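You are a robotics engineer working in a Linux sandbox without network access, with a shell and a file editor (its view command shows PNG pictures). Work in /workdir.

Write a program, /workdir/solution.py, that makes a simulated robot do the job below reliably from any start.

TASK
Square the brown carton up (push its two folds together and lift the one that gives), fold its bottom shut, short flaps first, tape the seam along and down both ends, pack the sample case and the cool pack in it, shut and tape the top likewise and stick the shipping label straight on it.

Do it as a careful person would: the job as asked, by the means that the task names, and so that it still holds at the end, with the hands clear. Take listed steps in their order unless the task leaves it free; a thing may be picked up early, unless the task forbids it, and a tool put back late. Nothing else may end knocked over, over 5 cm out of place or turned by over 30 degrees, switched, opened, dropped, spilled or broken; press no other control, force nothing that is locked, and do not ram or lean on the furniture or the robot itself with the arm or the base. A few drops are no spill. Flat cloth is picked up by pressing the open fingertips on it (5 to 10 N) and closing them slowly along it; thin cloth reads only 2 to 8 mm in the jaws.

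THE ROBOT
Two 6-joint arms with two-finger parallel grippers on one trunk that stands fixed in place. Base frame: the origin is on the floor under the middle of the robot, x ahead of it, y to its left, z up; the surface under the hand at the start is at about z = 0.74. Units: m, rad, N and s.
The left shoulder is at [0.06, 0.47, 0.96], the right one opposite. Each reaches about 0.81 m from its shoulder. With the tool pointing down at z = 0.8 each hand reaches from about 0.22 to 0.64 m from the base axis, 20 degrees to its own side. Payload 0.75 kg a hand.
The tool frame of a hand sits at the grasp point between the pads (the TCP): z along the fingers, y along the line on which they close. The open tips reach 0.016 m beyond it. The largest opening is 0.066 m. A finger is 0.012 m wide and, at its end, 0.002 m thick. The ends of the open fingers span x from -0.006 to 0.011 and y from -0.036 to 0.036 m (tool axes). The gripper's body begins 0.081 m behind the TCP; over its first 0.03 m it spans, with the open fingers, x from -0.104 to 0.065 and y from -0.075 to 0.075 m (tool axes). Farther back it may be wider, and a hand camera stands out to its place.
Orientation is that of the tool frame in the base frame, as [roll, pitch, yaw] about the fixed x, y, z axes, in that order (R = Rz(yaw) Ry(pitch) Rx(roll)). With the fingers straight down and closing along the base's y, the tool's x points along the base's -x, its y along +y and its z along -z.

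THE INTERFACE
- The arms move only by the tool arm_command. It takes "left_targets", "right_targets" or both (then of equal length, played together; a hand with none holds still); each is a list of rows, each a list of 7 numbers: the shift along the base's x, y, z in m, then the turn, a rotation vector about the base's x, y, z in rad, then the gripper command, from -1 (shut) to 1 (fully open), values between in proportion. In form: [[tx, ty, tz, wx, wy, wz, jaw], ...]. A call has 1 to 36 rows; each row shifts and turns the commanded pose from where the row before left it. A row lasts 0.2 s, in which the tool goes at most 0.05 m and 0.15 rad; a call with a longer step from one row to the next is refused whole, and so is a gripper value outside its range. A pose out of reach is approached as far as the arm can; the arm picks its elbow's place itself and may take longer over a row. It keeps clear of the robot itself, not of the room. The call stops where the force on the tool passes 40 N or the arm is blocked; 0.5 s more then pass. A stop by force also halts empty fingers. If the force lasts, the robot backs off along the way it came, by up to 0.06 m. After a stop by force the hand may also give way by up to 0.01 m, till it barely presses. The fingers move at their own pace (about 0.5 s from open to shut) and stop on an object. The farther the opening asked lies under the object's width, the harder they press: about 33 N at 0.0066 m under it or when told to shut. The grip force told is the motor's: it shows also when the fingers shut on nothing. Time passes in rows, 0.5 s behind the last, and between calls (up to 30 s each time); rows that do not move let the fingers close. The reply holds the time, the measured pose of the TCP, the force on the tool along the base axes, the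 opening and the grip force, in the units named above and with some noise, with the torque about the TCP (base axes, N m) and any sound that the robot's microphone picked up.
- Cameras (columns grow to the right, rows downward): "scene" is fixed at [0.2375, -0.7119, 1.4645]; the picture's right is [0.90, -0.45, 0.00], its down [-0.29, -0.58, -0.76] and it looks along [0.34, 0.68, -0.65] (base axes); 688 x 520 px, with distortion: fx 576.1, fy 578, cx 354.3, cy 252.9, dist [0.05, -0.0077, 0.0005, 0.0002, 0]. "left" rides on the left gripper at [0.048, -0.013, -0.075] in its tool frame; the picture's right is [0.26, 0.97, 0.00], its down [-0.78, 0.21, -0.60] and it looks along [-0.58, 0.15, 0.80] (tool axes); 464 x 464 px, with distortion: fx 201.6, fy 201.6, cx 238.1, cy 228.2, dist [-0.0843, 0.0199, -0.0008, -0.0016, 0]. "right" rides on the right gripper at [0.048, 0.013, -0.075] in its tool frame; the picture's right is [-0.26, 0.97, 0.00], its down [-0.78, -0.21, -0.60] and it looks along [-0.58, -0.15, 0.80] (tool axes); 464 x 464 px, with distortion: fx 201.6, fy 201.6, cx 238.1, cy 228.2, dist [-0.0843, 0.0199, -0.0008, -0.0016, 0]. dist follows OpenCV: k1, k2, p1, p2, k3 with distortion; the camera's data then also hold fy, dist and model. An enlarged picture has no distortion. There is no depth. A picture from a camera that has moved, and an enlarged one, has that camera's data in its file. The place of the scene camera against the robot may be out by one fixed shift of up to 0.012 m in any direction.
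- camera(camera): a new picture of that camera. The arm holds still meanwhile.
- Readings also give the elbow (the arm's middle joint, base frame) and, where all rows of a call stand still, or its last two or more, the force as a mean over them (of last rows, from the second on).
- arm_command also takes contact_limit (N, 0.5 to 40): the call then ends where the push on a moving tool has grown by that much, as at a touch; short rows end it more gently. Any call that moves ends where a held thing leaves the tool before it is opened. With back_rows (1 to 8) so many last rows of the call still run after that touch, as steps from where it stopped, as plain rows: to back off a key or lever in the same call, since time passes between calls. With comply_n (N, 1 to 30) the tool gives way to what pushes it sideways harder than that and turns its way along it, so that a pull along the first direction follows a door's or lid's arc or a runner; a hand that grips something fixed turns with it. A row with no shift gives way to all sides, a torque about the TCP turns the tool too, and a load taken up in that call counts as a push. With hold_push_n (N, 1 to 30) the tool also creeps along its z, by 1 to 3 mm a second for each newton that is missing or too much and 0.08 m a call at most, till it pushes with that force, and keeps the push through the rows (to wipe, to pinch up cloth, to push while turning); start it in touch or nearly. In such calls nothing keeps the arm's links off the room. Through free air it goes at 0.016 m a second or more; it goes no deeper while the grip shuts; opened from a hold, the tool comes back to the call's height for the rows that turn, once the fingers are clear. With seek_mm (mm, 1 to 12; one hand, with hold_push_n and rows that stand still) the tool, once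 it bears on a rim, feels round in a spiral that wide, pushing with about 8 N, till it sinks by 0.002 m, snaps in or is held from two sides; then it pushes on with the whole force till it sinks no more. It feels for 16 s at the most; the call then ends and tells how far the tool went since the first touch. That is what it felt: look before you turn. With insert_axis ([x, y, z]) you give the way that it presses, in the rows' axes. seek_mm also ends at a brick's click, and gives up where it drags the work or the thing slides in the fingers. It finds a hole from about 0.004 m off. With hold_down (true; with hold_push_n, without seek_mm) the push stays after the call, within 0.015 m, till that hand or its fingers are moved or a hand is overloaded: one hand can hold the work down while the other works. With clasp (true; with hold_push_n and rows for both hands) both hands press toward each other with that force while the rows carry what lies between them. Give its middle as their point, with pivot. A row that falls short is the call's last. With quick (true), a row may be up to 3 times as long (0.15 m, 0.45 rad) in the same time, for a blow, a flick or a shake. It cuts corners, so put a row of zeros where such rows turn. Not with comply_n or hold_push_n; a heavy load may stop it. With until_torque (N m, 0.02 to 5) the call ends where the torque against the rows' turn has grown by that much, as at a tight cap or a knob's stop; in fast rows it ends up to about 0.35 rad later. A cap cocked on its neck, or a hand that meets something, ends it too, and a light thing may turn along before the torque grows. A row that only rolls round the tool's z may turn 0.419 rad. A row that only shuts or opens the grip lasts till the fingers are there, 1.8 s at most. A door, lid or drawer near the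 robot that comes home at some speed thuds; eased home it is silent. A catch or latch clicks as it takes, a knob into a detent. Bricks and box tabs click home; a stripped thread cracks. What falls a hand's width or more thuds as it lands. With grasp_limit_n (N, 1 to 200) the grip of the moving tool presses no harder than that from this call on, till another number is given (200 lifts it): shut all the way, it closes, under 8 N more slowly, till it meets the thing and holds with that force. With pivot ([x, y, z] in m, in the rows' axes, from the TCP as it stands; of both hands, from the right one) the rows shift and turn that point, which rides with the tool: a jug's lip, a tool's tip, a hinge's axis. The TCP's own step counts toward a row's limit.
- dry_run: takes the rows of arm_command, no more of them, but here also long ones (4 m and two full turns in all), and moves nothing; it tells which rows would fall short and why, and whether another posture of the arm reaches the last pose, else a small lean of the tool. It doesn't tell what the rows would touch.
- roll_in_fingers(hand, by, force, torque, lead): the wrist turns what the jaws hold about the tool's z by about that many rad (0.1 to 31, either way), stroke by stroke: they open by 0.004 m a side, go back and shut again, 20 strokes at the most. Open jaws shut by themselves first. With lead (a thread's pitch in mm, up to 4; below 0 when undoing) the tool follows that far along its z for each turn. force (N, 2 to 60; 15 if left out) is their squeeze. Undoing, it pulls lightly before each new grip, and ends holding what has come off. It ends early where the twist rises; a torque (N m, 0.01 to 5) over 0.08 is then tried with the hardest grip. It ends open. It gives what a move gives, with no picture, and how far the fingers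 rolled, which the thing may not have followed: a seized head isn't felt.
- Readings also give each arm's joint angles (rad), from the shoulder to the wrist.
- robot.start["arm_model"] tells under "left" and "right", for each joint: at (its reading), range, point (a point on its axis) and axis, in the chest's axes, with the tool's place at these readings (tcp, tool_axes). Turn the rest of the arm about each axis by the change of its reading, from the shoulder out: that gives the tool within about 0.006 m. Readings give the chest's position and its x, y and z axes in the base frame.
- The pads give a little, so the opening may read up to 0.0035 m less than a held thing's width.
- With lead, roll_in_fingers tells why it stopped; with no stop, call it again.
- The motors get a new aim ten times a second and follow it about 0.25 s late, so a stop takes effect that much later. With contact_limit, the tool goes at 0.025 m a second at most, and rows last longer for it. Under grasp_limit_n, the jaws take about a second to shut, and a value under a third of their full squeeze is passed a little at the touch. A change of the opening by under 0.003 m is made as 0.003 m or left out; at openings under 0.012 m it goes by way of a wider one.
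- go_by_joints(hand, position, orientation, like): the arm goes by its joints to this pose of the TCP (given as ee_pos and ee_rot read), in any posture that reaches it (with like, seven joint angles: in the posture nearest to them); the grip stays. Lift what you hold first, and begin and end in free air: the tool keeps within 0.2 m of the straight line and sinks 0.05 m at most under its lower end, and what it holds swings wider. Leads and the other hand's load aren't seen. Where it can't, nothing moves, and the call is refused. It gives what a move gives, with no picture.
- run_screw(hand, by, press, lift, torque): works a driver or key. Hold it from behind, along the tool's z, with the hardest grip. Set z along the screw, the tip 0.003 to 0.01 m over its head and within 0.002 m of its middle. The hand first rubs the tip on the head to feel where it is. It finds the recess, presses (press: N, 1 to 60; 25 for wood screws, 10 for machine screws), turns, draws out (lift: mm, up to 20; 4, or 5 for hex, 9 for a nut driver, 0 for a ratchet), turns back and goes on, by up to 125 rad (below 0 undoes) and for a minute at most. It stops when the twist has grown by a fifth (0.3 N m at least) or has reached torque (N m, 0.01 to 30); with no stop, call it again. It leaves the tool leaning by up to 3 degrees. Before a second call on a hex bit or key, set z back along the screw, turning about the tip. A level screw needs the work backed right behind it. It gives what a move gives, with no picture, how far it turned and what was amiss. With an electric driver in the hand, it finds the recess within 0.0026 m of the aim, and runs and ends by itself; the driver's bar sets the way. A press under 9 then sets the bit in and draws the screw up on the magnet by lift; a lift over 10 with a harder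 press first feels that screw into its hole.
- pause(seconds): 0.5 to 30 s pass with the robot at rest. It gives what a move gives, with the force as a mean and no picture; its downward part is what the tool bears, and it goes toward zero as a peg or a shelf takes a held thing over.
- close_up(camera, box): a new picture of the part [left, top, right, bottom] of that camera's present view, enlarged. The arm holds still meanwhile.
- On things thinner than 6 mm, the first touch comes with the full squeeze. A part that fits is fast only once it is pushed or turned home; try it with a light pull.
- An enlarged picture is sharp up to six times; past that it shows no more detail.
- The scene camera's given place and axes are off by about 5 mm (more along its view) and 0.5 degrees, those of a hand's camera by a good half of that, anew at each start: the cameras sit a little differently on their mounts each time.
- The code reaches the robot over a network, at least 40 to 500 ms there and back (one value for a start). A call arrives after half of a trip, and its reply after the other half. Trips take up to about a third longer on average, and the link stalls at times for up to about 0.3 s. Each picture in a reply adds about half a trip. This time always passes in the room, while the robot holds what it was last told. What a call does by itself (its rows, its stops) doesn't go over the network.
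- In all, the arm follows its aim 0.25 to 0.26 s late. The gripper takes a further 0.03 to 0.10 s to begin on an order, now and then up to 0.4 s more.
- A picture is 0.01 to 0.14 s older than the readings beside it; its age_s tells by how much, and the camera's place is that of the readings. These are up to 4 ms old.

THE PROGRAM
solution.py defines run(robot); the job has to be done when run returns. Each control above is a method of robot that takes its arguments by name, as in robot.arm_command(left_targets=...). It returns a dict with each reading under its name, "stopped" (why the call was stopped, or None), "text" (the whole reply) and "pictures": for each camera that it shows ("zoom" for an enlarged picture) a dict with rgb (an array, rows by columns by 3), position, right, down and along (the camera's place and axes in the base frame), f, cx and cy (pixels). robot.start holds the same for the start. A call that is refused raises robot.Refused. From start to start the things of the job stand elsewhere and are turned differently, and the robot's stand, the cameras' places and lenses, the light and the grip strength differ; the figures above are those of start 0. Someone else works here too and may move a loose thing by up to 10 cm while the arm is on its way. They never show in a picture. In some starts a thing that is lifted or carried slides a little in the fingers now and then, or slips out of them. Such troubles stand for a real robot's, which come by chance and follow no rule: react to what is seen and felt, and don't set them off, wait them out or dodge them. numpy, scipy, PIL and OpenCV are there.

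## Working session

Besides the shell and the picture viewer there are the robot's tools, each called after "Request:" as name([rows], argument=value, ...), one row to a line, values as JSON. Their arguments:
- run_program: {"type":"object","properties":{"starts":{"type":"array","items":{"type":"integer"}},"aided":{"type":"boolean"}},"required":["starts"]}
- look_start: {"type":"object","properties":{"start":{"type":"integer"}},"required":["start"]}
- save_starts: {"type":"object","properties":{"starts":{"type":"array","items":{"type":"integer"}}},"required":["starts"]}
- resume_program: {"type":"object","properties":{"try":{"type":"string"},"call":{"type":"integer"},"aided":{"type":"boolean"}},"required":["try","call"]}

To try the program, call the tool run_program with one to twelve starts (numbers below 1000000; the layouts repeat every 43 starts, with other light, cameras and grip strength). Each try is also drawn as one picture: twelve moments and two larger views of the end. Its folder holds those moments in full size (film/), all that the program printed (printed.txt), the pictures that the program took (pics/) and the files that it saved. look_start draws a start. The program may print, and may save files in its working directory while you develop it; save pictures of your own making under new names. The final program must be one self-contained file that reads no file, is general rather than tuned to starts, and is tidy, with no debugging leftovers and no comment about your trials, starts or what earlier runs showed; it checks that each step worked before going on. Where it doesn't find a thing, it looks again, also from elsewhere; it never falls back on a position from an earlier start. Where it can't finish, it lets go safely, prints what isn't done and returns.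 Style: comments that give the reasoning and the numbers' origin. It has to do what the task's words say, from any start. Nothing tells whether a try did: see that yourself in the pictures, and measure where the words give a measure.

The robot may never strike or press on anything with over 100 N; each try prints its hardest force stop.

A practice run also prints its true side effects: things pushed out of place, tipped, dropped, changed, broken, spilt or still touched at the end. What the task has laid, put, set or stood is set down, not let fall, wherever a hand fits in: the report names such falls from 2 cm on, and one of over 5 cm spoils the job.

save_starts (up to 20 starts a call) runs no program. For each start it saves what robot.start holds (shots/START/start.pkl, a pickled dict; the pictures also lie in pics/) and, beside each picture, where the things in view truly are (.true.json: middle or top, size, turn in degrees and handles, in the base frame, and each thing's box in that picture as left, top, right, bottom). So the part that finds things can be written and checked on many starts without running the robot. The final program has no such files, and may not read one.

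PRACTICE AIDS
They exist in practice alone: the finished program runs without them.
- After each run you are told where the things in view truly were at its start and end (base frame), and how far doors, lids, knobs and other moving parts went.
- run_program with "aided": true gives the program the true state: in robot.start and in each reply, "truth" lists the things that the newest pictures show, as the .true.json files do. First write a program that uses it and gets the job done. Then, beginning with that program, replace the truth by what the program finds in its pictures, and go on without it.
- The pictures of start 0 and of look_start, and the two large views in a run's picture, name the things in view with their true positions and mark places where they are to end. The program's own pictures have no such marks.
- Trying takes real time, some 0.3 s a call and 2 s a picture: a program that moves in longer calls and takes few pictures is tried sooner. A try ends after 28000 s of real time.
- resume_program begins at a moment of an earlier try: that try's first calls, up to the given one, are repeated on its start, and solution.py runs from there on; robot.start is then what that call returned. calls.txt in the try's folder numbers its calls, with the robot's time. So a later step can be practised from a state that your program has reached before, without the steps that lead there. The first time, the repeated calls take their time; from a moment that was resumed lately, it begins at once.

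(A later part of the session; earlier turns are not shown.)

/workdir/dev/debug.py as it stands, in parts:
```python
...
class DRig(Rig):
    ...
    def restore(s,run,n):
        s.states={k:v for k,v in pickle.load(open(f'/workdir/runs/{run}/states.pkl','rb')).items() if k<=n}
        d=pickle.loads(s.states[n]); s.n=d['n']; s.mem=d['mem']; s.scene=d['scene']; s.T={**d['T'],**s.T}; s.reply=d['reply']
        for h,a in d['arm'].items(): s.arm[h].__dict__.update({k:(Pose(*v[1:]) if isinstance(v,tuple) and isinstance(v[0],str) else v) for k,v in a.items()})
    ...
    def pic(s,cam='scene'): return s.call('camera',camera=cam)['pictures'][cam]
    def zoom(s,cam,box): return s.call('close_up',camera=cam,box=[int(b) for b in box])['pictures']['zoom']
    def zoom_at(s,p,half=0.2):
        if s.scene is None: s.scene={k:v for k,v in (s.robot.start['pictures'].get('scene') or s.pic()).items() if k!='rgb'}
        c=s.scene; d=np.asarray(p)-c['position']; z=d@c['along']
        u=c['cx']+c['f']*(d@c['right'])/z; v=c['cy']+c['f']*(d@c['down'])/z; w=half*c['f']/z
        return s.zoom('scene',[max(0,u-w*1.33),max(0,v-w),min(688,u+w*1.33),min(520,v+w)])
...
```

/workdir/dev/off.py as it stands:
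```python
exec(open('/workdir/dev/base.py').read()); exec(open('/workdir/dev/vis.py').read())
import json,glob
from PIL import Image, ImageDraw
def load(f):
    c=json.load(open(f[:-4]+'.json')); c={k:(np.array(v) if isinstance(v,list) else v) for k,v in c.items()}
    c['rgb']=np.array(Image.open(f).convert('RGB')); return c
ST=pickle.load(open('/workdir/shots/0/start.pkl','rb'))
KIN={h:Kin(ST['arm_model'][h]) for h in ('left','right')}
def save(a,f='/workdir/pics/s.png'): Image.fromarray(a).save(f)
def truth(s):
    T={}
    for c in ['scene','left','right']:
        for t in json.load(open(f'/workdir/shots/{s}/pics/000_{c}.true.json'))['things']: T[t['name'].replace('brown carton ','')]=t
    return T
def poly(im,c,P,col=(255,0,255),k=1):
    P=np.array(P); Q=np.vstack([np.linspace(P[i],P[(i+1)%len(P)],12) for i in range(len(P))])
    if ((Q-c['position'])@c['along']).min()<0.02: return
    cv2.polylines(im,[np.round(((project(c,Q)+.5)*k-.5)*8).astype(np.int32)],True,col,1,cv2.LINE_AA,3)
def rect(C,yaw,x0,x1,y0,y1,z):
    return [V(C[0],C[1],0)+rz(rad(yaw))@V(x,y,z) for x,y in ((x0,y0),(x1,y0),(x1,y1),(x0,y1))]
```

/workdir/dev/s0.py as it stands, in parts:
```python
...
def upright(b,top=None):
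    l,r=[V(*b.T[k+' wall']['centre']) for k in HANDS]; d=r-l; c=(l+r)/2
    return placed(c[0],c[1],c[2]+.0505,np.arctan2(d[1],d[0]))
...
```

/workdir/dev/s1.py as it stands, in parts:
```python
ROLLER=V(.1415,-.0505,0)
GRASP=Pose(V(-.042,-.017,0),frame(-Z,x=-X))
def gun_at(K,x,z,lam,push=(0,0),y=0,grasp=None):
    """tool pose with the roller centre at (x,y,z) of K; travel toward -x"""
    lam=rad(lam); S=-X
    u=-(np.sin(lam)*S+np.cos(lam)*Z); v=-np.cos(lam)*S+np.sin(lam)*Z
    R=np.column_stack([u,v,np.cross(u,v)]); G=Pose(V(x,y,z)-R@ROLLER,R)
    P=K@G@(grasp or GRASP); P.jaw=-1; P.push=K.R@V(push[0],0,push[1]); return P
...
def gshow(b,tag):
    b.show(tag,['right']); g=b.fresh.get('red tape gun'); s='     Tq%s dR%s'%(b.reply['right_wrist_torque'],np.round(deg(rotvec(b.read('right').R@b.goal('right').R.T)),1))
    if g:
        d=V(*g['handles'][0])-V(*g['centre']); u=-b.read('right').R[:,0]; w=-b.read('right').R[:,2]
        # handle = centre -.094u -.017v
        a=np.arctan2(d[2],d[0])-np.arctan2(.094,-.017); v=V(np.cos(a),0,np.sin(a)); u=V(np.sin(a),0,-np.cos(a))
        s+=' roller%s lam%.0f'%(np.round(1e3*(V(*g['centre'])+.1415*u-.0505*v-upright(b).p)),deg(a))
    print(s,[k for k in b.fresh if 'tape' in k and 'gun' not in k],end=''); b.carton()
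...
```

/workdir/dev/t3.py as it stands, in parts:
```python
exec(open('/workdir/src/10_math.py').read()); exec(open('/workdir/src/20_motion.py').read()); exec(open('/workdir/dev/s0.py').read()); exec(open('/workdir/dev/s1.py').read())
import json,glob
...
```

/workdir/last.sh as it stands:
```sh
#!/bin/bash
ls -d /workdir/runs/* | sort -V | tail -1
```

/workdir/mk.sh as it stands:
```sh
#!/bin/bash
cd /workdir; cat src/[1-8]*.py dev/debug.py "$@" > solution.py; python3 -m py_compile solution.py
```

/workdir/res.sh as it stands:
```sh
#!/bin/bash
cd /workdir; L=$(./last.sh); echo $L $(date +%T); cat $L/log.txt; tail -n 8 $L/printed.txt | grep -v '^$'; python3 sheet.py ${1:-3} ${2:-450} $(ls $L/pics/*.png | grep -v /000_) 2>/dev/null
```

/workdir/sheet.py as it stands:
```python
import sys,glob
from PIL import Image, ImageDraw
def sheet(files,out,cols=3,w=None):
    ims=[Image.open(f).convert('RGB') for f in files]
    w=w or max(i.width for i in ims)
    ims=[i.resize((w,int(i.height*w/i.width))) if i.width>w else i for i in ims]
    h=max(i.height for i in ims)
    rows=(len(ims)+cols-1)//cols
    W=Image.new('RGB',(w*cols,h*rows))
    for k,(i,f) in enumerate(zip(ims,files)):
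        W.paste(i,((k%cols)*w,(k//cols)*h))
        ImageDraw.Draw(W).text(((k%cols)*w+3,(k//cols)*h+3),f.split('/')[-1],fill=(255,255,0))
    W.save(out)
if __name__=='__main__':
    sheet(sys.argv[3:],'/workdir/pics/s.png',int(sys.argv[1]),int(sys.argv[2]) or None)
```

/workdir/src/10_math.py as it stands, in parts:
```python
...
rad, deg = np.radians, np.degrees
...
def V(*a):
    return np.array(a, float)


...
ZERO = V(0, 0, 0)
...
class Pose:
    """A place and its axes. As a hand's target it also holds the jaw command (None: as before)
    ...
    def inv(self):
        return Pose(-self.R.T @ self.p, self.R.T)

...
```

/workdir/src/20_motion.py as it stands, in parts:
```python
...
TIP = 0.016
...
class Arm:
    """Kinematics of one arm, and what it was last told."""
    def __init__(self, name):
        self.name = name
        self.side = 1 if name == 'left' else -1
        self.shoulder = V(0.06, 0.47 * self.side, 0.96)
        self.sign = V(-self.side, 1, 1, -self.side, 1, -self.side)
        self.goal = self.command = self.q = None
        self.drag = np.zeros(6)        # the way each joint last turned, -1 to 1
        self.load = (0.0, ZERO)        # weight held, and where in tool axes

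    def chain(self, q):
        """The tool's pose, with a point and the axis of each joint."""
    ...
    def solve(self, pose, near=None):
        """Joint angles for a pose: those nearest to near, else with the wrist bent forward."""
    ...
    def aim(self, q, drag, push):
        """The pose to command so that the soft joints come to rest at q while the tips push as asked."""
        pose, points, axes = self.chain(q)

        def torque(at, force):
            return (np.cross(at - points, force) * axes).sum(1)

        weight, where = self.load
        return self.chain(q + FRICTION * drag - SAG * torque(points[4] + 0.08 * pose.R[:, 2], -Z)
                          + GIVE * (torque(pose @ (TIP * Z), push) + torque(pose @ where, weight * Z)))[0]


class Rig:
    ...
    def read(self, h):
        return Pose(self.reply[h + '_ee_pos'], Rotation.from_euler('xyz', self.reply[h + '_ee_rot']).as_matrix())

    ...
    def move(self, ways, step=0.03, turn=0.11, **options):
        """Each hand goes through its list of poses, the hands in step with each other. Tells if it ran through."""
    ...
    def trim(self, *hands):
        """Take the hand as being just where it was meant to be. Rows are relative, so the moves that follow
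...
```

View /workdir/pics/s.png

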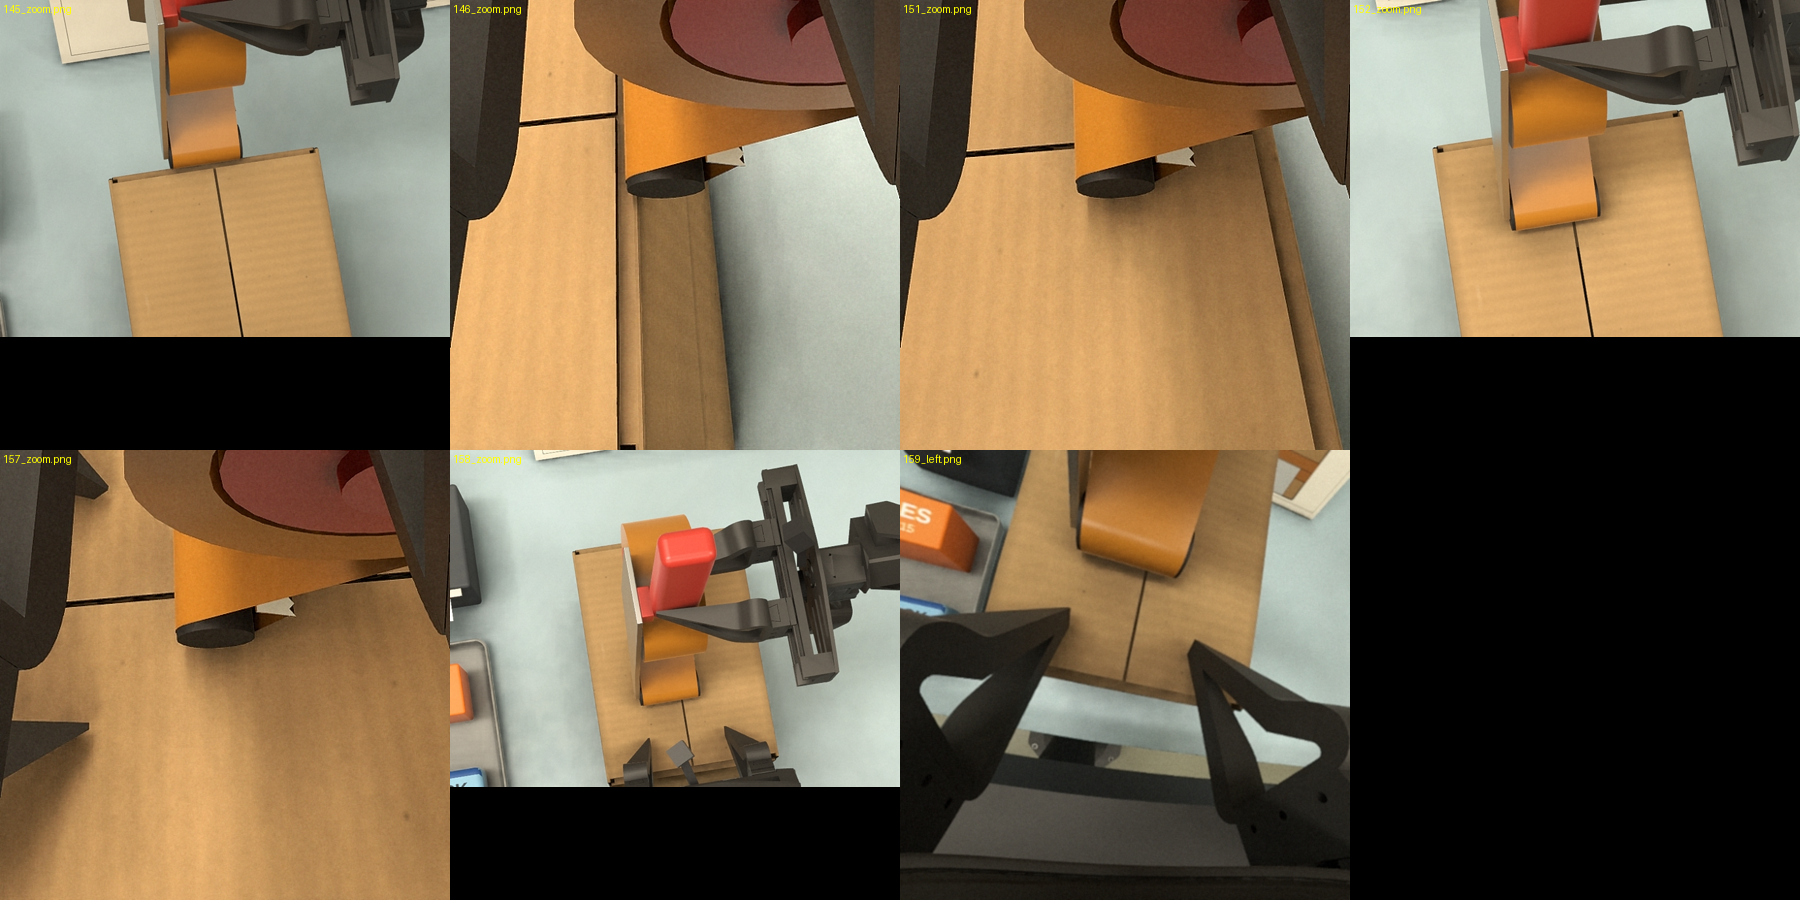

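```bash
cd /workdir && cat > dev/e16.py <<'EOF'
def main(b):
    b.restore('038_start24',108)
    K=upright(b); gshow(b,'start')
    b.move(dict(right=[gun_at(K,x,z,0) for x,z in ((.113,.022),(.10,.018),(.09,.016))]),step=.005)
    x=.09
    for f in (4,8,14):
        b.move(dict(right=[gun_at(K,x,.016,0,(0,-f))]*2),step=.005); gshow(b,'press %d'%f)
        x-=.035
        b.move(dict(right=gun_at(K,x,.016,0,(0,-f))),step=.005); gshow(b,'roll %d'%f)
        b.zoom('right',[190,330,320,460])
    b.move(dict(right=gun_at(K,x,.05,0)),step=.005); gshow(b,'lift')
    b.zoom('right',[190,330,320,460]); b.zoom_at(K@V(.03,0,0),.15); b.pic('left')
EOF
./mk.sh dev/s0.py dev/s1.py dev/e16.py
```

```text
(no output)
```

Request:
resume_program(try="038_start24", call=108, aided=true)

```text
start 24: the program ran to its end; ended at 293 s after 14 calls; force stops 0; side effects: shipper back bottom is still touched; shipper front bottom is still touched; tape gun is still touched; picture: runs/040_start24/film.png
truly, at the start (base frame, m): brown carton middle [0.367, -0.028, 0.742], turned -90.0 degrees; sample case middle [0.414, 0.22, 0.771], turned -90.0 degrees; brown carton inside top [0.322, -0.028, 0.816], turned -90.0 degrees; cool pack middle [0.31, 0.22, 0.761], turned -90.0 degrees; shipping label middle [0.536, 0.19, 0.815], turned -90.0 degrees; brown carton left wall middle [0.367, 0.005, 0.748], turned to 2.0 degrees (shut 90.0, open 0.0); brown carton left bottom flap middle [0.283, 0.005, 0.748], turned to 0.0 degrees (shut 90.0, open 0.0); brown carton front bottom flap middle [0.279, -0.028, 0.742], turned to 0.0 degrees (shut 90.0, open 0.0); brown carton back wall middle [0.367, -0.173, 0.751], turned to 178.0 degrees (shut 90.0, open 0.0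); brown carton left top flap middle [0.451, 0.005, 0.748], turned to 0.0 degrees (shut 90.0, open 0.0); brown carton back bottom flap middle [0.279, -0.173, 0.751], turned to 0.0 degrees (shut 90.0, open 0.0); brown carton front top flap middle [0.455, -0.028, 0.742], turned to 0.0 degrees (shut 90.0, open 0.0); brown carton back top flap middle [0.455, -0.173, 0.751], turned to 0.0 degrees (shut 90.0, open 0.0); cold goods tray middle [0.362, 0.22, 0.748], turned -90.0 degrees; label feeder middle [0.562, 0.19, 0.777], turned -90.0 degrees; red tape gun middle [0.407, -0.4, 0.769], turned 0.0 degrees
truly, at the end (base frame, m): brown carton middle [0.392, -0.127, 0.864], turned 0.0 degrees; sample case middle [0.414, 0.22, 0.771], turned -90.0 degrees; brown carton inside top [0.392, -0.053, 0.909], turned 0.0 degrees; cool pack middle [0.31, 0.22, 0.761], turned -90.0 degrees; shipping label middle [0.536, 0.19, 0.815], turned -90.0 degrees; brown carton left bottom flap middle [0.323, -0.052, 0.91], turned to 90.3 degrees (shut 90.0, open 0.0); red tape gun middle [0.424, -0.046, 1.099], turned 123.0 degrees; brown carton left wall middle [0.286, -0.052, 0.864], turned to 89.8 degrees (shut 90.0, open 0.0); brown carton back bottom flap middle [0.393, -0.015, 0.914], turned to 90.3 degrees (shut 90.0, open 0.0); brown carton front bottom flap middle [0.392, -0.09, 0.914], turned to 90.3 degrees (shut 90.0, open 0.0); brown carton back wall middle [0.393, 0.022, 0.864], turned to 90.2 degrees (shut 90.0, open 0.0); brown carton left top flap middle [0.286, -0.052, 0.78], turned to -0.0 degrees (shut 90.0, open 0.0); brown carton right bottom flap middle [0.462, -0.053, 0.911], turned to 90.3 degrees (shut 90.0, open 0.0); brown carton right wall middle [0.499,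 -0.053, 0.864], turned to 89.8 degrees (shut 90.0, open 0.0); cold goods tray middle [0.362, 0.22, 0.748], turned -90.0 degrees; label feeder middle [0.562, 0.19, 0.777], turned -90.0 degrees
truly, parts that move: brown carton left wall turns from 90 (shut) to 0 (open) degrees: 2 at the start, 2 to 89.9 on the way, 89.8 at the end; brown carton left bottom flap turns from 90 (shut) to 0 (open) degrees: 0 at the start, 0 to 90.3 on the way, 90.3 at the end; brown carton front bottom flap turns from 90 (shut) to 0 (open) degrees: 0 at the start, 0 to 90.3 on the way, 90.3 at the end; brown carton back wall turns from 90 (shut) to 0 (open) degrees: 178 at the start, 90.1 to 178 on the way, 90.2 at the end; brown carton left top flap turns from 90 (shut) to 0 (open) degrees: 0 at the start, 0 to 0 on the way, -0 at the end; brown carton back bottom flap turns from 90 (shut) to 0 (open) degrees: 0 at the start, 0 to 90.3 on the way, 90.3 at the end; brown carton front top flap turns from 90 (shut) to 0 (open) degrees: 0 at the start, 0 to 0 on the way, 0 at the end; brown carton back top flap turns from 90 (shut) to 0 (open) degrees: 0 at the start, 0 to 0 on the way, 0 at the end
```

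```bash
cd /workdir && ./res.sh 4 450
```

```text
/workdir/runs/040_start24 08:15:48
[108 t278] start |r p[546 -58 1102] e[7 -3 -8] F[3 1 -7] w22
     Tq[0.06, -0.05, 0.1] dR[-0.3 -0.4 -1.2] roller[120.   2.   3.] lam1 []    C[0.392, -0.127, 0.864] y0 t90 bb:90 bw:89 fb:90 lb:90 rb:90 
[110 t282] press 4 |r p[517 -53 1112] e[1 0 -2] F[0 0 2] w22 heard: rip
     Tq[0.12, 0.24, -0.1] dR[ 0.1  1.1 -0.6] roller[86.  5. 14.] lam-1 []    C[0.392, -0.127, 0.864] y0 t90 bb:90 bw:89 fb:90 lb:90 rb:90 
[111 t284] roll 4 |r p[484 -54 1112] e[3 -1 -2] F[8 4 1] w22 heard: rip
     Tq[-0.11, 0.17, 0.19] dR[-0.2  1.  -0.8] roller[53.  4. 14.] lam-1 []    C[0.392, -0.127, 0.864] y0 t90 bb:90 bw:89 fb:90 lb:90 rb:90 
[113 t285] press 8 |r p[482 -54 1112] e[1 -1 -2] F[6 3 6] w22
     Tq[0.0, 0.25, 0.01] dR[-0.4  1.  -0.7] roller[51.  4. 14.] lam-1 []    C[0.392, -0.127, 0.864] y0 t90 bb:90 bw:89 fb:90 lb:90 rb:90 
[114 t287] roll 8 |r p[450 -55 1111] e[4 -2 -3] F[6 2 5] w22 heard: rip
     Tq[-0.12, 0.18, 0.16] dR[-0.5  1.  -0.8] roller[18.  3. 13.] lam-0 []    C[0.392, -0.127, 0.864] y0 t90 bb:90 bw:89 fb:90 lb:90 rb:90 
[116 t288] press 14 |r p[446 -56 1111] e[0 -3 -3] F[6 2 12] w22 heard: rip
     Tq[0.17, 0.38, 0.08] dR[-0.6  1.  -0.8] roller[15.  2. 13.] lam-0 []    C[0.392, -0.127, 0.864] y0 t90 bb:90 bw:89 fb:90 lb:90 rb:90 
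[117 t290] roll 14 |r p[416 -57 1110] e[5 -5 -4] F[6 1 12] w22 heard: rip
     Tq[-0.05, 0.31, 0.17] dR[-1.   1.4 -1. ] roller[-18.   1.  13.] lam-1 []    C[0.392, -0.127, 0.864] y0 t90 bb:90 bw:89 fb:90 lb:90 rb:90 
[119 t292] lift |r p[411 -51 1141] e[0 1 -7] F[1 0 -7] w22
     Tq[-0.02, 0.01, 0.15] dR[-0.6  0.3 -0.3] roller[-19.   6.  43.] lam0 []    C[0.392, -0.127, 0.864] y0 t90 bb:90 bw:89 fb:90 lb:90 rb:90 
```

View /workdir/pics/s.png

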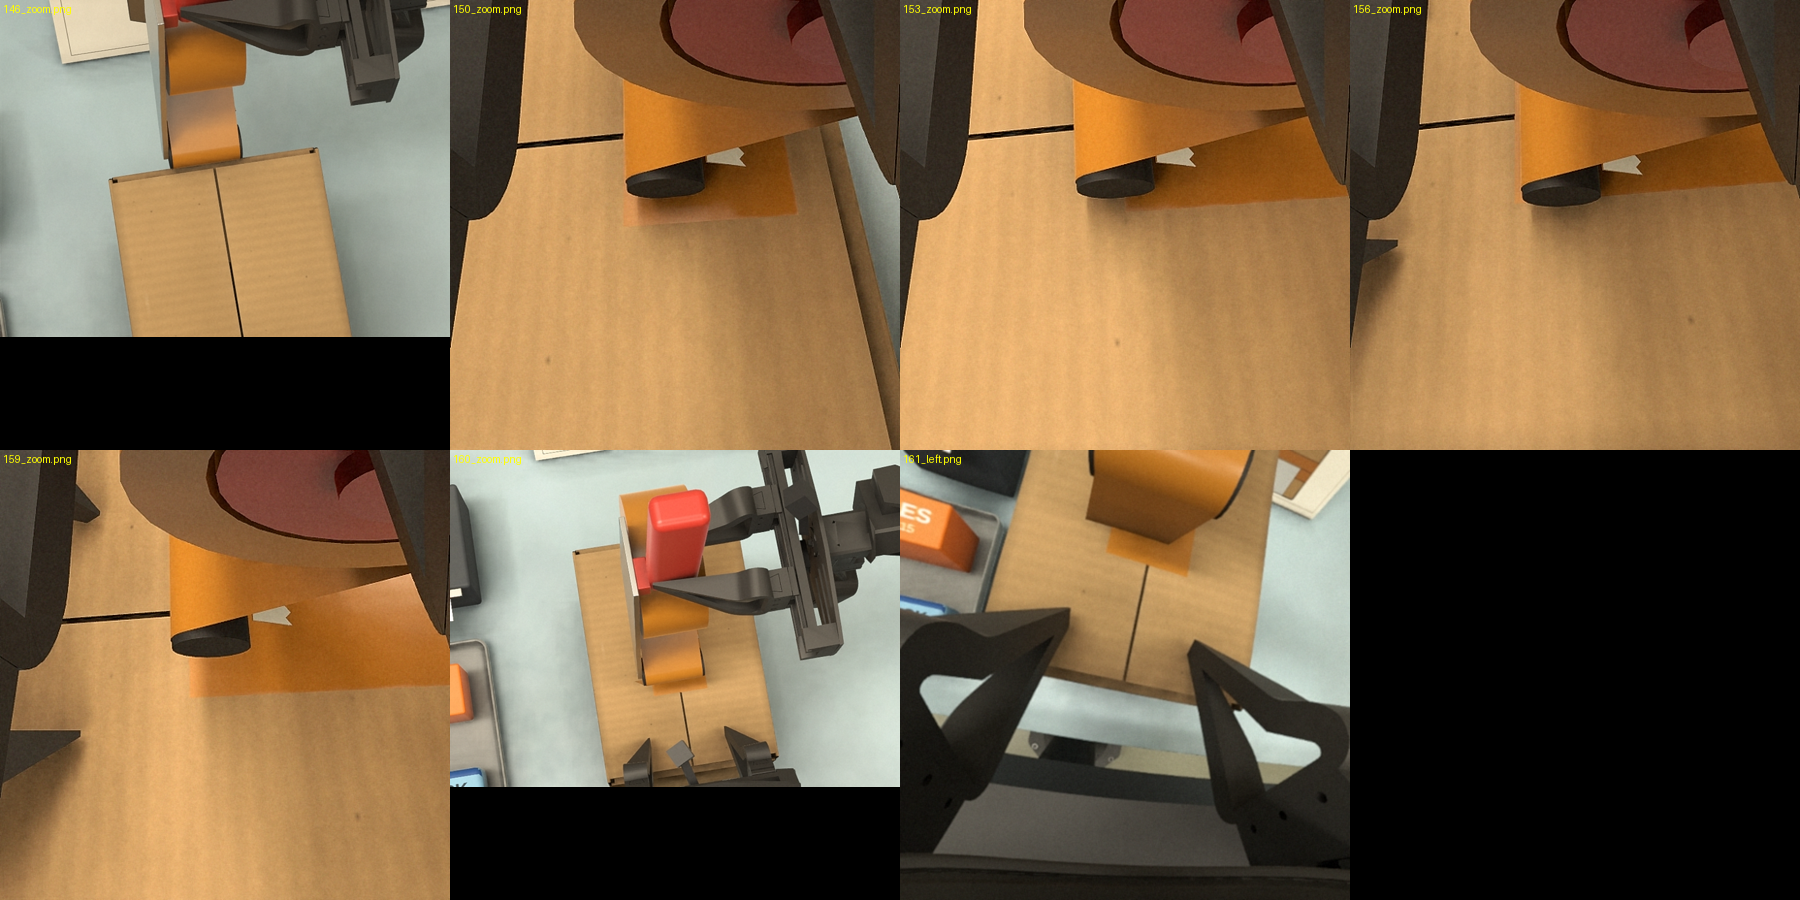

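```bash
cd /workdir && python3 - <<'EOF'
s=open('src/20_motion.py').read()
s=s.replace("""        self.load = (0.0, ZERO)        # weight held, and where in tool axes
""","""        self.load = (0.0, ZERO)        # weight held, and where in tool axes
        self.point = TIP * Z           # what the hand pushes with, in tool axes
""")
s=s.replace("torque(pose @ (TIP * Z), push)","torque(pose @ self.point, push)")
open('src/20_motion.py','w').write(s)
EOF
cat > dev/e17.py <<'EOF'
def main(b):
    b.restore('038_start24',96); b.arm['right'].point=GRASP.inv()@ROLLER
    K=upright(b); gshow(b,'start')
    b.move(dict(right=gun_at(K,.135,-.05,-3)),step=.005); b.trim('right')
    b.move(dict(right=gun_at(K,.121,-.05,-3)),step=.005); gshow(b,'at')
    z=-.05
    for f in (2,3,4,5):
        b.move(dict(right=[gun_at(K,.121,z,-3,(-f,0))]*2),step=.005); gshow(b,'press %d'%f)
        if 'rip' in b.reply['text']: break
        z+=.005
        b.move(dict(right=gun_at(K,.121,z,-3,(-f,0))),step=.005); gshow(b,'roll %d'%f)
        if 'rip' in b.reply['text']: break
    b.zoom('right',[190,330,320,460])
    b.move(dict(right=gun_at(K,.121,-.003,-3,(-f,0))),step=.005); gshow(b,'up')
    b.zoom('right',[190,330,320,460])
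    for a in (30,60,90):
        c,s=np.cos(rad(a)),np.sin(rad(a))
        b.move(dict(right=gun_at(K,.107+.014*c,.014*s,0,(-f*c,-6*s))),step=.005); gshow(b,'round %d'%a)
    b.move(dict(right=gun_at(K,.08,.014,0,(0,-6))),step=.005); gshow(b,'top')
    b.zoom('right',[190,330,320,460])
    b.move(dict(right=gun_at(K,-.045,.014,0,(0,-6))),step=.008); gshow(b,'top')
    b.zoom_at(K@V(.03,0,0),.15); b.pic('left')
EOF
./mk.sh dev/s0.py dev/s1.py dev/e17.py
```

```text
(no output)
```

Request:
resume_program(try="038_start24", call=96, aided=true)

```text
start 24: the program ran to its end; ended at 284 s after 14 calls; force stops 0; side effects: shipper back bottom is still touched; shipper front bottom is still touched; tape gun is still touched; picture: runs/041_start24/film.png
truly, at the start (base frame, m): brown carton middle [0.367, -0.028, 0.742], turned -90.0 degrees; sample case middle [0.414, 0.22, 0.771], turned -90.0 degrees; brown carton inside top [0.322, -0.028, 0.816], turned -90.0 degrees; cool pack middle [0.31, 0.22, 0.761], turned -90.0 degrees; shipping label middle [0.536, 0.19, 0.815], turned -90.0 degrees; brown carton left wall middle [0.367, 0.005, 0.748], turned to 2.0 degrees (shut 90.0, open 0.0); brown carton left bottom flap middle [0.283, 0.005, 0.748], turned to 0.0 degrees (shut 90.0, open 0.0); brown carton front bottom flap middle [0.279, -0.028, 0.742], turned to 0.0 degrees (shut 90.0, open 0.0); brown carton back wall middle [0.367, -0.173, 0.751], turned to 178.0 degrees (shut 90.0, open 0.0); brown carton left top flap middle [0.451, 0.005, 0.748], turned to 0.0 degrees (shut 90.0, open 0.0); brown carton back bottom flap middle [0.279, -0.173, 0.751], turned to 0.0 degrees (shut 90.0, open 0.0); brown carton front top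 flap middle [0.455, -0.028, 0.742], turned to 0.0 degrees (shut 90.0, open 0.0); brown carton back top flap middle [0.455, -0.173, 0.751], turned to 0.0 degrees (shut 90.0, open 0.0); cold goods tray middle [0.362, 0.22, 0.748], turned -90.0 degrees; label feeder middle [0.562, 0.19, 0.777], turned -90.0 degrees; red tape gun middle [0.407, -0.4, 0.769], turned 0.0 degrees
truly, at the end (base frame, m): brown carton middle [0.371, -0.137, 0.876], turned -1.0 degrees; sample case middle [0.414, 0.22, 0.771], turned -90.0 degrees; brown carton inside top [0.367, -0.063, 0.92], turned -1.0 degrees; cool pack middle [0.31, 0.22, 0.761], turned -90.0 degrees; shipping label middle [0.536, 0.19, 0.815], turned -90.0 degrees; brown carton left bottom flap middle [0.298, -0.061, 0.913], turned to 90.0 degrees (shut 90.0, open 0.0); brown carton left wall middle [0.267, -0.06, 0.862], turned to 89.7 degrees (shut 90.0, open 0.0); red tape gun middle [0.45, -0.072, 1.069], turned 0.0 degrees; brown carton front bottom flap middle [0.365, -0.1, 0.926], turned to 90.2 degrees (shut 90.0, open 0.0); brown carton back bottom flap middle [0.368, -0.025, 0.926], turned to 90.3 degrees (shut 90.0, open 0.0); brown carton back wall middle [0.375, 0.011, 0.876], turned to 90.3 degrees (shut 90.0, open 0.0); brown carton right bottom flap middle [0.436, -0.065, 0.932], turned to 90.0 degrees (shut 90.0, open 0.0); brown carton back top flap middle [0.387, 0.015, 0.789], turned to -5.4 degrees (shut 90.0, open 0.0); brown carton right wall middle [0.479, -0.066, 0.89], turned to 89.7 degrees (shut 90.0, open 0.0); brown carton right top flap middle [0.49, -0.066, 0.807], turned to -0.0 degrees (shut 90.0, open 0.0); cold goods tray middle [0.362, 0.22, 0.748], turned -90.0 degrees
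truly, parts that move: brown carton left wall turns from 90 (shut) to 0 (open) degrees: 2 at the start, 2 to 90.2 on the way, 89.7 at the end; brown carton left bottom flap turns from 90 (shut) to 0 (open) degrees: 0 at the start, 0 to 90 on the way, 90 at the end; brown carton front bottom flap turns from 90 (shut) to 0 (open) degrees: 0 at the start, 0 to 90.2 on the way, 90.2 at the end; brown carton back wall turns from 90 (shut) to 0 (open) degrees: 178 at the start, 89.8 to 178 on the way, 90.3 at the end; brown carton left top flap turns from 90 (shut) to 0 (open) degrees: 0 at the start, 0 to 0 on the way, -0 at the end; brown carton back bottom flap turns from 90 (shut) to 0 (open) degrees: 0 at the start, 0 to 90.3 on the way, 90.3 at the end; brown carton front top flap turns from 90 (shut) to 0 (open) degrees: 0 at the start, 0 to 6 on the way, 6 at the end; brown carton back top flap turns from 90 (shut) to 0 (open) degrees: 0 at the start, -5.4 to 1.1 on the way, -5.4 at the end
```

```bash
cd /workdir && ./res.sh 3 450
```

```text
/workdir/runs/041_start24 08:17:32
[96 t268] start |r p[567 -54 1054] e[1 0 1] F[1 0 0] w22
     Tq[-0.14, 0.04, -0.13] dR[-0.  -0.1 -0.4] roller[137.   4. -45.] lam0 []    C[0.392, -0.127, 0.864] y0 t90 bb:90 bt:1 bw:90 fb:89 lb:90 rb:90 
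[98 t270] at |r p[560 -54 1034] e[4 0 -12] F[13 5 -6] w22
     Tq[-0.14, -0.11, -0.03] dR[-0.7  0.1 -0. ] roller[121.   4. -63.] lam-3 []    C[0.392, -0.127, 0.864] y0 t90 bb:90 bt:1 bw:89 fb:89 lb:90 rb:90 
[99 t271] press 2 |r p[558 -55 1034] e[2 -1 -12] F[13 5 -6] w22
     Tq[0.0, -0.4, -0.01] dR[-0.5  0.  -0.1] roller[121.   4. -64.] lam-2 []    C[0.392, -0.127, 0.864] y0 t90 bb:90 bt:1 bw:89 fb:89 lb:90 rb:90 
[101 t274] up |r p[560 -53 1080] e[3 0 -13] F[4 0 -8] w22
     Tq[0.08, -0.29, 0.08] dR[-0.6  0.5 -0.1] roller[121.   5. -17.] lam-3 []    C[0.392, -0.127, 0.864] y0 t90 bb:90 bt:1 bw:89 fb:89 lb:90 rb:90 
[103 t276] round 30 |r p[550 -53 1083] e[5 0 -22] F[12 4 -6] w22
     Tq[-0.07, -0.24, 0.03] dR[-1.4  0.7 -0.3] roller[121.   4. -16.] lam0 []    C[0.392, -0.127, 0.864] y0 t90 bb:90 bt:1 bw:89 fb:90 lb:90 rb:90 
[104 t276] round 60 |r p[547 -55 1083] e[7 -2 -27] F[13 5 -4] w22
     Tq[0.03, -0.27, 0.1] dR[-2.1 -0.3 -0.4] roller[122.   2. -17.] lam1 []    C[0.392, -0.127, 0.864] y0 t90 bb:90 bt:1 bw:89 fb:90 lb:90 rb:90 
[105 t278] round 90 |r p[542 -58 1084] e[10 -4 -28] F[13 4 -6] w22
     Tq[0.02, -0.34, 0.12] dR[-2.4 -1.7 -0.7] roller[121.  -1. -17.] lam2 []    C[0.392, -0.127, 0.864] y0 t90 bb:90 bt:1 bw:89 fb:90 lb:90 rb:90 
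[106 t279] top |r p[523 -65 1086] e[17 -12 -26] F[14 3 -4] w22 heard: rip
     Tq[-0.05, -0.81, 0.2] dR[-2.5 -4.1 -1.9] roller[122.  -8. -17.] lam9 []    C[0.392, -0.127, 0.864] y0 t90 bb:90 bt:1 bw:89 fb:90 lb:90 rb:90 
[108 t283] top |r p[414 -77 1099] e[33 -25 -13] F[16 2 -3] w29
     Tq[-0.19, -1.76, 0.17] dR[ -2.6 -10.8  -4.6] roller[117. -10.  -1.] lam35 []    C[0.372, -0.137, 0.875] y-1 t90 bb:90 bt:-5 bw:89 fb:89 ft:6 lb:90 rb:90 
```

View /workdir/pics/s.png

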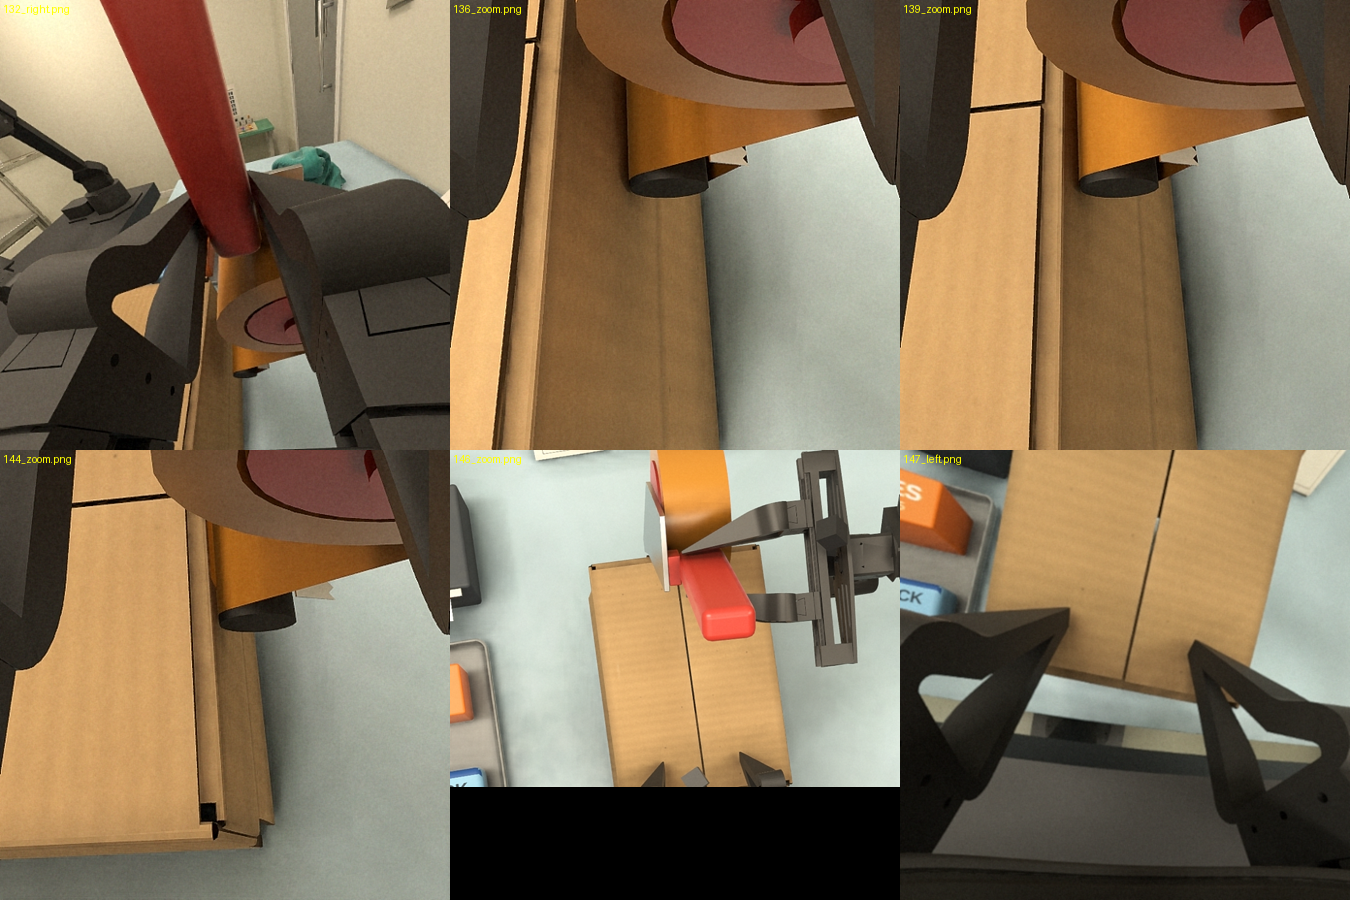

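```bash
cd /workdir && ls dev; cat > dev/t4.py <<'EOF'
exec(open('/workdir/src/10_math.py').read()); exec(open('/workdir/src/20_motion.py').read())
import pickle,sys
np.set_printoptions(precision=1,suppress=True,linewidth=200)
run=sys.argv[1]; S=pickle.load(open(f'/workdir/runs/{run}/states.pkl','rb')); a=Arm('right')
prev=None
for n in range(int(sys.argv[2]),int(sys.argv[3])):
    if n not in S: continue
    d=pickle.loads(S[n]); A=d['arm']['right']; r=d['reply']; q=np.delete(r['right_joint angles'],2)
    c=Pose(*A['command'][1:]); qc=a.solve(c,q); P=Pose(r['right_ee_pos'],Rotation.from_euler('xyz',r['right_ee_rot']).as_matrix())
    _,pts,ax=a.chain(q); F=V(*r['right_contact_force']); T=V(*r['right_wrist_torque'])
    tau=(np.cross(P.p-pts,F)*ax).sum(1)+ax@T
    qr=a.solve(P,q)
    if prev is not None and abs(q-prev).max()>0: print(n,'dq',1e3*(q-prev),'cmd-q',1e3*(qc-qr),'tau',tau,'drag',A['drag'])
    prev=q
EOF
python3 dev/t4.py 041_start24 84 106; python3 dev/t4.py 039_start24 96 120
```

```text
base.py
bot.py
debug.py
e1.py
e10.py
e11.py
e12.py
e13.py
e14.py
e15.py
e16.py
e17.py
e2.py
e3.py
e4.py
e5.py
e6.py
e7.py
e8.py
e9.py
fit1.py
fit2.py
fit3.py
off.py
reach.py
s0.py
s1.py
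t1.py
t2.py
t3.py
vis.py
85 dq [  10.  394.  151.  -23. -532.   26.] cmd-q [ 2.5 -0.4  5.  -4.  -4.5  4. ] tau [-0.1 -0.7 -0.9  0.  -0.2  0. ] drag [ 1.  1.  1. -1. -1.  1.]
86 dq [  2.  -2.   2.  28.  -7. -26.] cmd-q [  2.5 -19.9   1.7   4.   -4.5  -4. ] tau [-0.   0.4 -0.6 -0.  -0.4 -0. ] drag [ 1.  -0.8  0.6  1.  -1.  -1. ]
87 dq [  3.  -3.  -5. -21.   7.  25.] cmd-q [ -2.9 -22.9  -2.1   3.5  -0.1  -8.3] tau [-0.   1.3  0.9  0.1  0.   0. ] drag [ 0.6 -1.  -0.  -1.   0.1  1. ]
88 dq [ 0. -5. -2. -7.  1.  1.] cmd-q [ -2.8 -19.   -1.6  10.   -2.1  -8.6] tau [-0.4 -0.3  0.1 -0.2  0.  -0. ] drag [ 0.6 -1.  -0.  -1.   0.1  1. ]
89 dq [   2. -482. -546.    5. 1023.   -3.] cmd-q [ -4.9 -35.8 -10.4   3.9   7.9  -4. ] tau [-0.2  2.4  2.  -0.2 -0.1  0. ] drag [ 0.6 -1.  -1.  -1.   1.   1. ]
90 dq [ 0. -2. -5.  0.  4.  0.] cmd-q [ -4.  -32.4  -4.2   4.2   5.4  -5. ] tau [-0.5  2.   1.2 -0.3 -0.3  0. ] drag [ 0.6 -1.  -1.  -1.   1.   1. ]
91 dq [ 0.  0. -2.  0.  0.  0.] cmd-q [ -4.  -32.1  -3.5   4.4   5.5  -5. ] tau [-0.2  2.1  1.4 -0.1 -0.2 -0. ] drag [ 0.6 -1.  -1.  -1.   1.   1. ]
92 dq [ 0. -2.  0.  0.  0.  0.] cmd-q [ -4.  -32.1  -2.8   4.4   4.8  -5. ] tau [ 0.1  2.3  1.5  0.1 -0.3 -0. ] drag [ 0.6 -1.  -1.  -1.   1.   1. ]
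94 dq [  223.   962. -1061.  1517.  -405.  1532.] cmd-q [  2.5 -18.8 -22.4  21.7  -5.2   1.7] tau [ 1.9  1.7  2.1 -1.   2.6  0.1] drag [ 1.  1. -1.  1. -1.  1.]
95 dq [   4.    4.  358.  166.   -6. -403.] cmd-q [  2.2 -14.3  -7.3  20.4  12.5  -5.3] tau [-0.2  0.4  0.2 -0.1 -0.3  0. ] drag [ 1.   1.   1.   1.   0.9 -1. ]
97 dq [  0.  21. -18.   5.   0.  49.] cmd-q [  1.5 -18.7 -22.2  20.6   5.7   2.5] tau [ 2.   1.1  1.9 -1.   1.6 -0. ] drag [ 0.6  1.  -1.   0.8  1.   1. ]
98 dq [  5. -21.  80.   9.   2. -56.] cmd-q [  5.6 -64.7   8.6  30.    5.6   1. ] tau [-3.1  4.4  0.7 -0.4 -2.9 -0.1] drag [ 1. -1.  1.  1.  1. -1.]
99 dq [  0.  -7.  18.   8.   2. -12.] cmd-q [ 18.3 -55.2  -8.   22.2   8.2  42.7] tau [-2.9  4.5  0.5 -0.4 -2.9 -0.4] drag [ 1. -1.  1.  1.  1. -1.]
101 dq [  2. -42. -84. -55. -12. 145.] cmd-q [ 16.4 -61.2 -18.2  18.9   0.   38.1] tau [-1.6  4.8  2.4 -1.3 -0.9 -0.3] drag [ 1. -1. -1. -1. -1.  1.]
103 dq [  7. -46.  61.  -6. -13. -63.] cmd-q [ 16.7 -61.8  -1.   16.5   2.   23.5] tau [-3.2  4.7  1.1 -0.7 -2.5 -0.2] drag [ 1.  -1.   1.  -0.2 -1.  -1. ]
104 dq [  0. -19.  30.  -5.  -7. -23.] cmd-q [ 16.1 -61.   -0.4  15.5   1.6  25.3] tau [-3.1  3.6  0.1 -0.2 -2.6 -0.3] drag [ 1.  -1.   1.   0.1 -1.  -1. ]
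105 dq [  0. -26.  42.   2.  -5. -40.] cmd-q [ 15.3 -59.1  -1.9  18.2   1.   33.2] tau [-3.4  5.1  0.9 -0.6 -2.7 -0.3] drag [ 1. -1.  1.  1. -1. -1.]
97 dq [  7. -20.  73.  19.   0. -35.] cmd-q [  1.9 -56.9  -4.4  19.4   3.6  -8. ] tau [-2.2  5.4  1.5 -0.6 -2.5  0. ] drag [ 1.  -1.   1.   1.   0.1 -1. ]
98 dq [  3. -17.  33.   9.  -1. -23.] cmd-q [  3.1 -58.9   0.2  20.6  -1.1  -5.6] tau [-2.8  4.8  1.2 -0.5 -2.4 -0. ] drag [ 1.  -1.   1.   1.  -0.3 -1. ]
99 dq [  0. -16.  30.   7.   0. -33.] cmd-q [  5.4 -56.5  -5.4  16.7  -1.8  15. ] tau [-2.7  5.2  1.2 -0.5 -2.6 -0.1] drag [ 1.  -1.   1.   1.  -0.6 -1. ]
100 dq [  0. -19.  33.   8. -13. -24.] cmd-q [  8.6 -50.5 -14.6  15.    7.9  26.9] tau [-3.   4.6  0.8 -0.5 -2.5 -0.3] drag [ 1. -1.  1.  1. -1. -1.]
101 dq [  0. -14.  24.   7.  -3. -21.] cmd-q [ 11.5 -51.5 -10.2  15.3  10.   33.8] tau [-2.5  4.7  0.8 -0.5 -2.6 -0.3] drag [ 1. -1.  1.  1. -1. -1.]
103 dq [  0. -16. -22. -22.  -2.  42.] cmd-q [ 11.5 -51.7 -28.9  11.3   7.9  41.1] tau [-0.9  5.2  2.6 -1.4 -1.  -0.3] drag [ 1. -1. -1. -1. -1.  1.]
104 dq [  0. -21. -14. -11.  -9.  40.] cmd-q [ 12.  -46.7 -35.9   6.6  11.   42.8] tau [-0.9  4.7  2.4 -1.2 -0.9 -0.2] drag [ 1. -1. -1. -1. -1.  1.]
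105 dq [  0. -14. -28. -19.  -5.  45.] cmd-q [ 11.3 -46.3 -36.8   6.8  11.6  41.1] tau [-1.1  5.   2.6 -1.3 -0.9 -0.2] drag [ 1. -1. -1. -1. -1.  1.]
106 dq [  2.  -8. -30. -16.  -2.  51.] cmd-q [ 10.1 -48.6 -28.4   8.6   8.9  24.8] tau [-0.7  4.7  2.5 -1.2 -0.7 -0. ] drag [ 1. -1. -1. -1. -1.  1.]
110 dq [ 11.  -6. -24. -10.   0.  56.] cmd-q [  0.3 -46.3 -32.    6.7   8.1   3.7] tau [-0.1  4.3  2.5 -1.1 -0.3  0. ] drag [ 1. -1. -1. -1. -1.  1.]
111 dq [  5. -41.  76.  19.  -3. -49.] cmd-q [  6.7 -47.7   0.6  17.7   4.4  -7.2] tau [-2.   2.8  0.2 -0.1 -1.8  0. ] drag [ 1. -1.  1.  1. -1. -1.]
112 dq [ 21. -70. 124.  37. -10. -59.] cmd-q [  2.3 -45.   -1.4  11.4   4.5  -9.7] tau [-1.7  3.   0.2  0.1 -1.8  0.1] drag [ 1. -1.  1.  1. -1. -1.]
113 dq [ 19. -61. 105.  26. -11. -51.] cmd-q [  2.2 -44.   -2.5  10.5   2.2  -9.6] tau [-1.7  3.2  0.4 -0.  -1.7  0.1] drag [ 1. -1.  1.  1. -1. -1.]
116 dq [ 30. -89. 147.  40. -17. -72.] cmd-q [  2.8 -39.6  -8.9   8.7   1.   -2.1] tau [-1.6  2.7  0.2  0.1 -1.4  0.1] drag [ 1. -1.  1.  1. -1. -1.]
117 dq [ 33. -79. 120.  35. -27. -49.] cmd-q [  4.9 -40.7  -3.9  11.6   5.5 -10.8] tau [-1.9  3.3  0.7 -0.1 -1.5  0.1] drag [ 1. -1.  1.  1. -1. -1.]
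118 dq [ 42. -78. 119.  47. -28. -59.] cmd-q [  1.6 -39.2  -6.9   7.5   5.4  -4.9] tau [-1.6  3.   0.7 -0.1 -1.3  0.1] drag [ 1. -1.  1.  1. -1. -1.]
```

```bash
cd /workdir && cat dev/fit3.py; ls runs; for r in runs/00[1-8]*; do echo $r $(wc -l < $r/calls.txt); done; sed -n 1,40p dev/e1.py
```

```text
exec(open('/workdir/dev/off.py').read())
X=[];Y=[];G=[];tag=[]
for run in ['008','009','010','011','012','013','014','015','016','017']:
    H=pickle.load(open(glob.glob(f'runs/{run}*/hist.pkl')[0],'rb')); ok={'left':False,'right':False}; cmd={}
    for i,(n,k,r,c) in enumerate(H):
        if n=='go_by_joints':
            h=k['hand']; ok[h]=True; cmd[h]=(np.array(k['position']),Rot.from_euler('xyz',k['orientation']).as_matrix()); moved=[h]
        elif n=='arm_command':
            moved=[h for h in ok if h+'_targets' in k]
            for h in moved:
                if r['stopped'] or 'out of reach' in r['text'] or set(k)-{'left_targets','right_targets','contact_limit'}: ok[h]=False
                if ok[h]:
                    for row in k[h+'_targets']: cmd[h]=(cmd[h][0]+row[:3],rot(row[3:6])@cmd[h][1])
        else: continue
        for h in moved:
            if not ok[h]: continue
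            q=np.array(r[h+'_joint angles'])[J]; K=KIN[h]
            q,_=K.ik(np.array(r[h+'_ee_pos']),Rot.from_euler('xyz',r[h+'_ee_rot']).as_matrix(),q)
            qc,e=K.ik(*cmd[h],q)
            if e>1e-4 or abs(q[4])<.2: continue
            tau=K.jac(q).T@np.r_[r[h+'_contact_force'],r[h+'_wrist_torque']]
            p,R,P,A=K.chain(q); lever=lambda c:(np.cross(c-P,[0,0,-1.])*A).sum(1)
            X.append(tau);Y.append(qc-q);G.append([lever(P[4]+.08*R[:,2]),lever(P[2]),lever(P[4]),lever(P[4]-.05*R[:,0])]);tag.append((run,i,h))
X,Y,G=map(np.array,(X,Y,G)); print(len(X))
for j in range(6):
    for nm,A in (('tau',np.c_[X[:,j]]),('tau+g',np.c_[X[:,j],G[:,0,j]]),('tau+3g',np.c_[X[:,j],G[:,:,j]])):
        c=np.linalg.lstsq(A,Y[:,j],rcond=1e-3)[0]; print(j,nm,c,'rms %.4f of %.4f'%((A@c-Y[:,j]).std(),Y[:,j].std()),'tau med %.2f'%np.median(abs(X[:,j])))
print()
for t,x,y in list(zip(tag,X,Y))[:0]: print(t,x.round(2),(y*1e3).round())
H=pickle.load(open('runs/010_start24/hist.pkl','rb'))
for i,(n,k,r,c) in enumerate(H[:22]):
    if 'right_ee_pos' not in r: continue
    h='right'; K=KIN[h]; q=np.array(r[h+'_joint angles'])[J]
    q,_=K.ik(np.array(r[h+'_ee_pos']),Rot.from_euler('xyz',r[h+'_ee_rot']).as_matrix(),q)
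    qc,e=K.ik(*c[h],q); Jm=K.jac(q); F=np.array(r[h+'_contact_force']); T=np.array(r[h+'_wrist_torque'])
    print(i,n[:5],((qc-q)*1e3).round(),(Jm[:3].T@F).round(2),(Jm[3:].T@T).round(2),F)
002_start1
005_start0
006_start0
007_start1
008_start24
009_start24
010_start24
011_start24
012_start24
013_start24
014_start24
015_start24
016_start24
017_start24
018_start24
019_start24
020_start24
021_start24
022_start24
023_start24
024_start24
025_start24
026_start24
027_start24
028_start24
029_start24
030_start24
031_start24
032_start24
033_start24
034_start24
035_start24
036_start24
037_start24
038_start24
039_start24
040_start24
041_start24
runs/002_start1
runs/005_start0
runs/006_start0 8
runs/007_start1 8
runs/008_start24 12
def main(b):
    c=b.T['brown carton']; C=np.array(c['centre']); Rc=rz(rad(c['yaw'])); C[2]=TABLE
    P=lambda x,y,z: C+Rc@V(x,y,z)
    print(b.last['pictures'].keys())
    # left: stop at fold A, right: push fold C
    RL=Rc@frame([0.4,0,-1],y=[0,1,0]); RR=Rc@frame([-0.6,0,-1],y=[0,-1,0])
    for h,p,R in (('left',P(-.12,0,.05),RL),('right',P(.27,0,.05),RR)):
        print(h,b.kin[h].ik(p,R,b.q(h)),R[:,0])
    r=b.move(left=(P(-.125,0,.08),RL,-0.2),right=(P(.275,0,.08),RR,-0.2)); b.show('over'); print(r['pictures'].keys())
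    for i in range(3): b.move(left=(None,),right=(None,)); b.show('still')
    b.pic()
    for h,x in (('left',-.125),('right',.275)):
        r=b.move(**{h:(P(x,0,0.0),)},contact_limit=5); b.show('down'); print(r['text'][:200])
        b.move(**{h:(None,)}); b.show('still')
    b.pic(); b.pic('left'); b.pic('right'); b.carton()bash: runs/002_start1/calls.txt: No such file or directory
bash: runs/005_start0/calls.txt: No such file or directory
```

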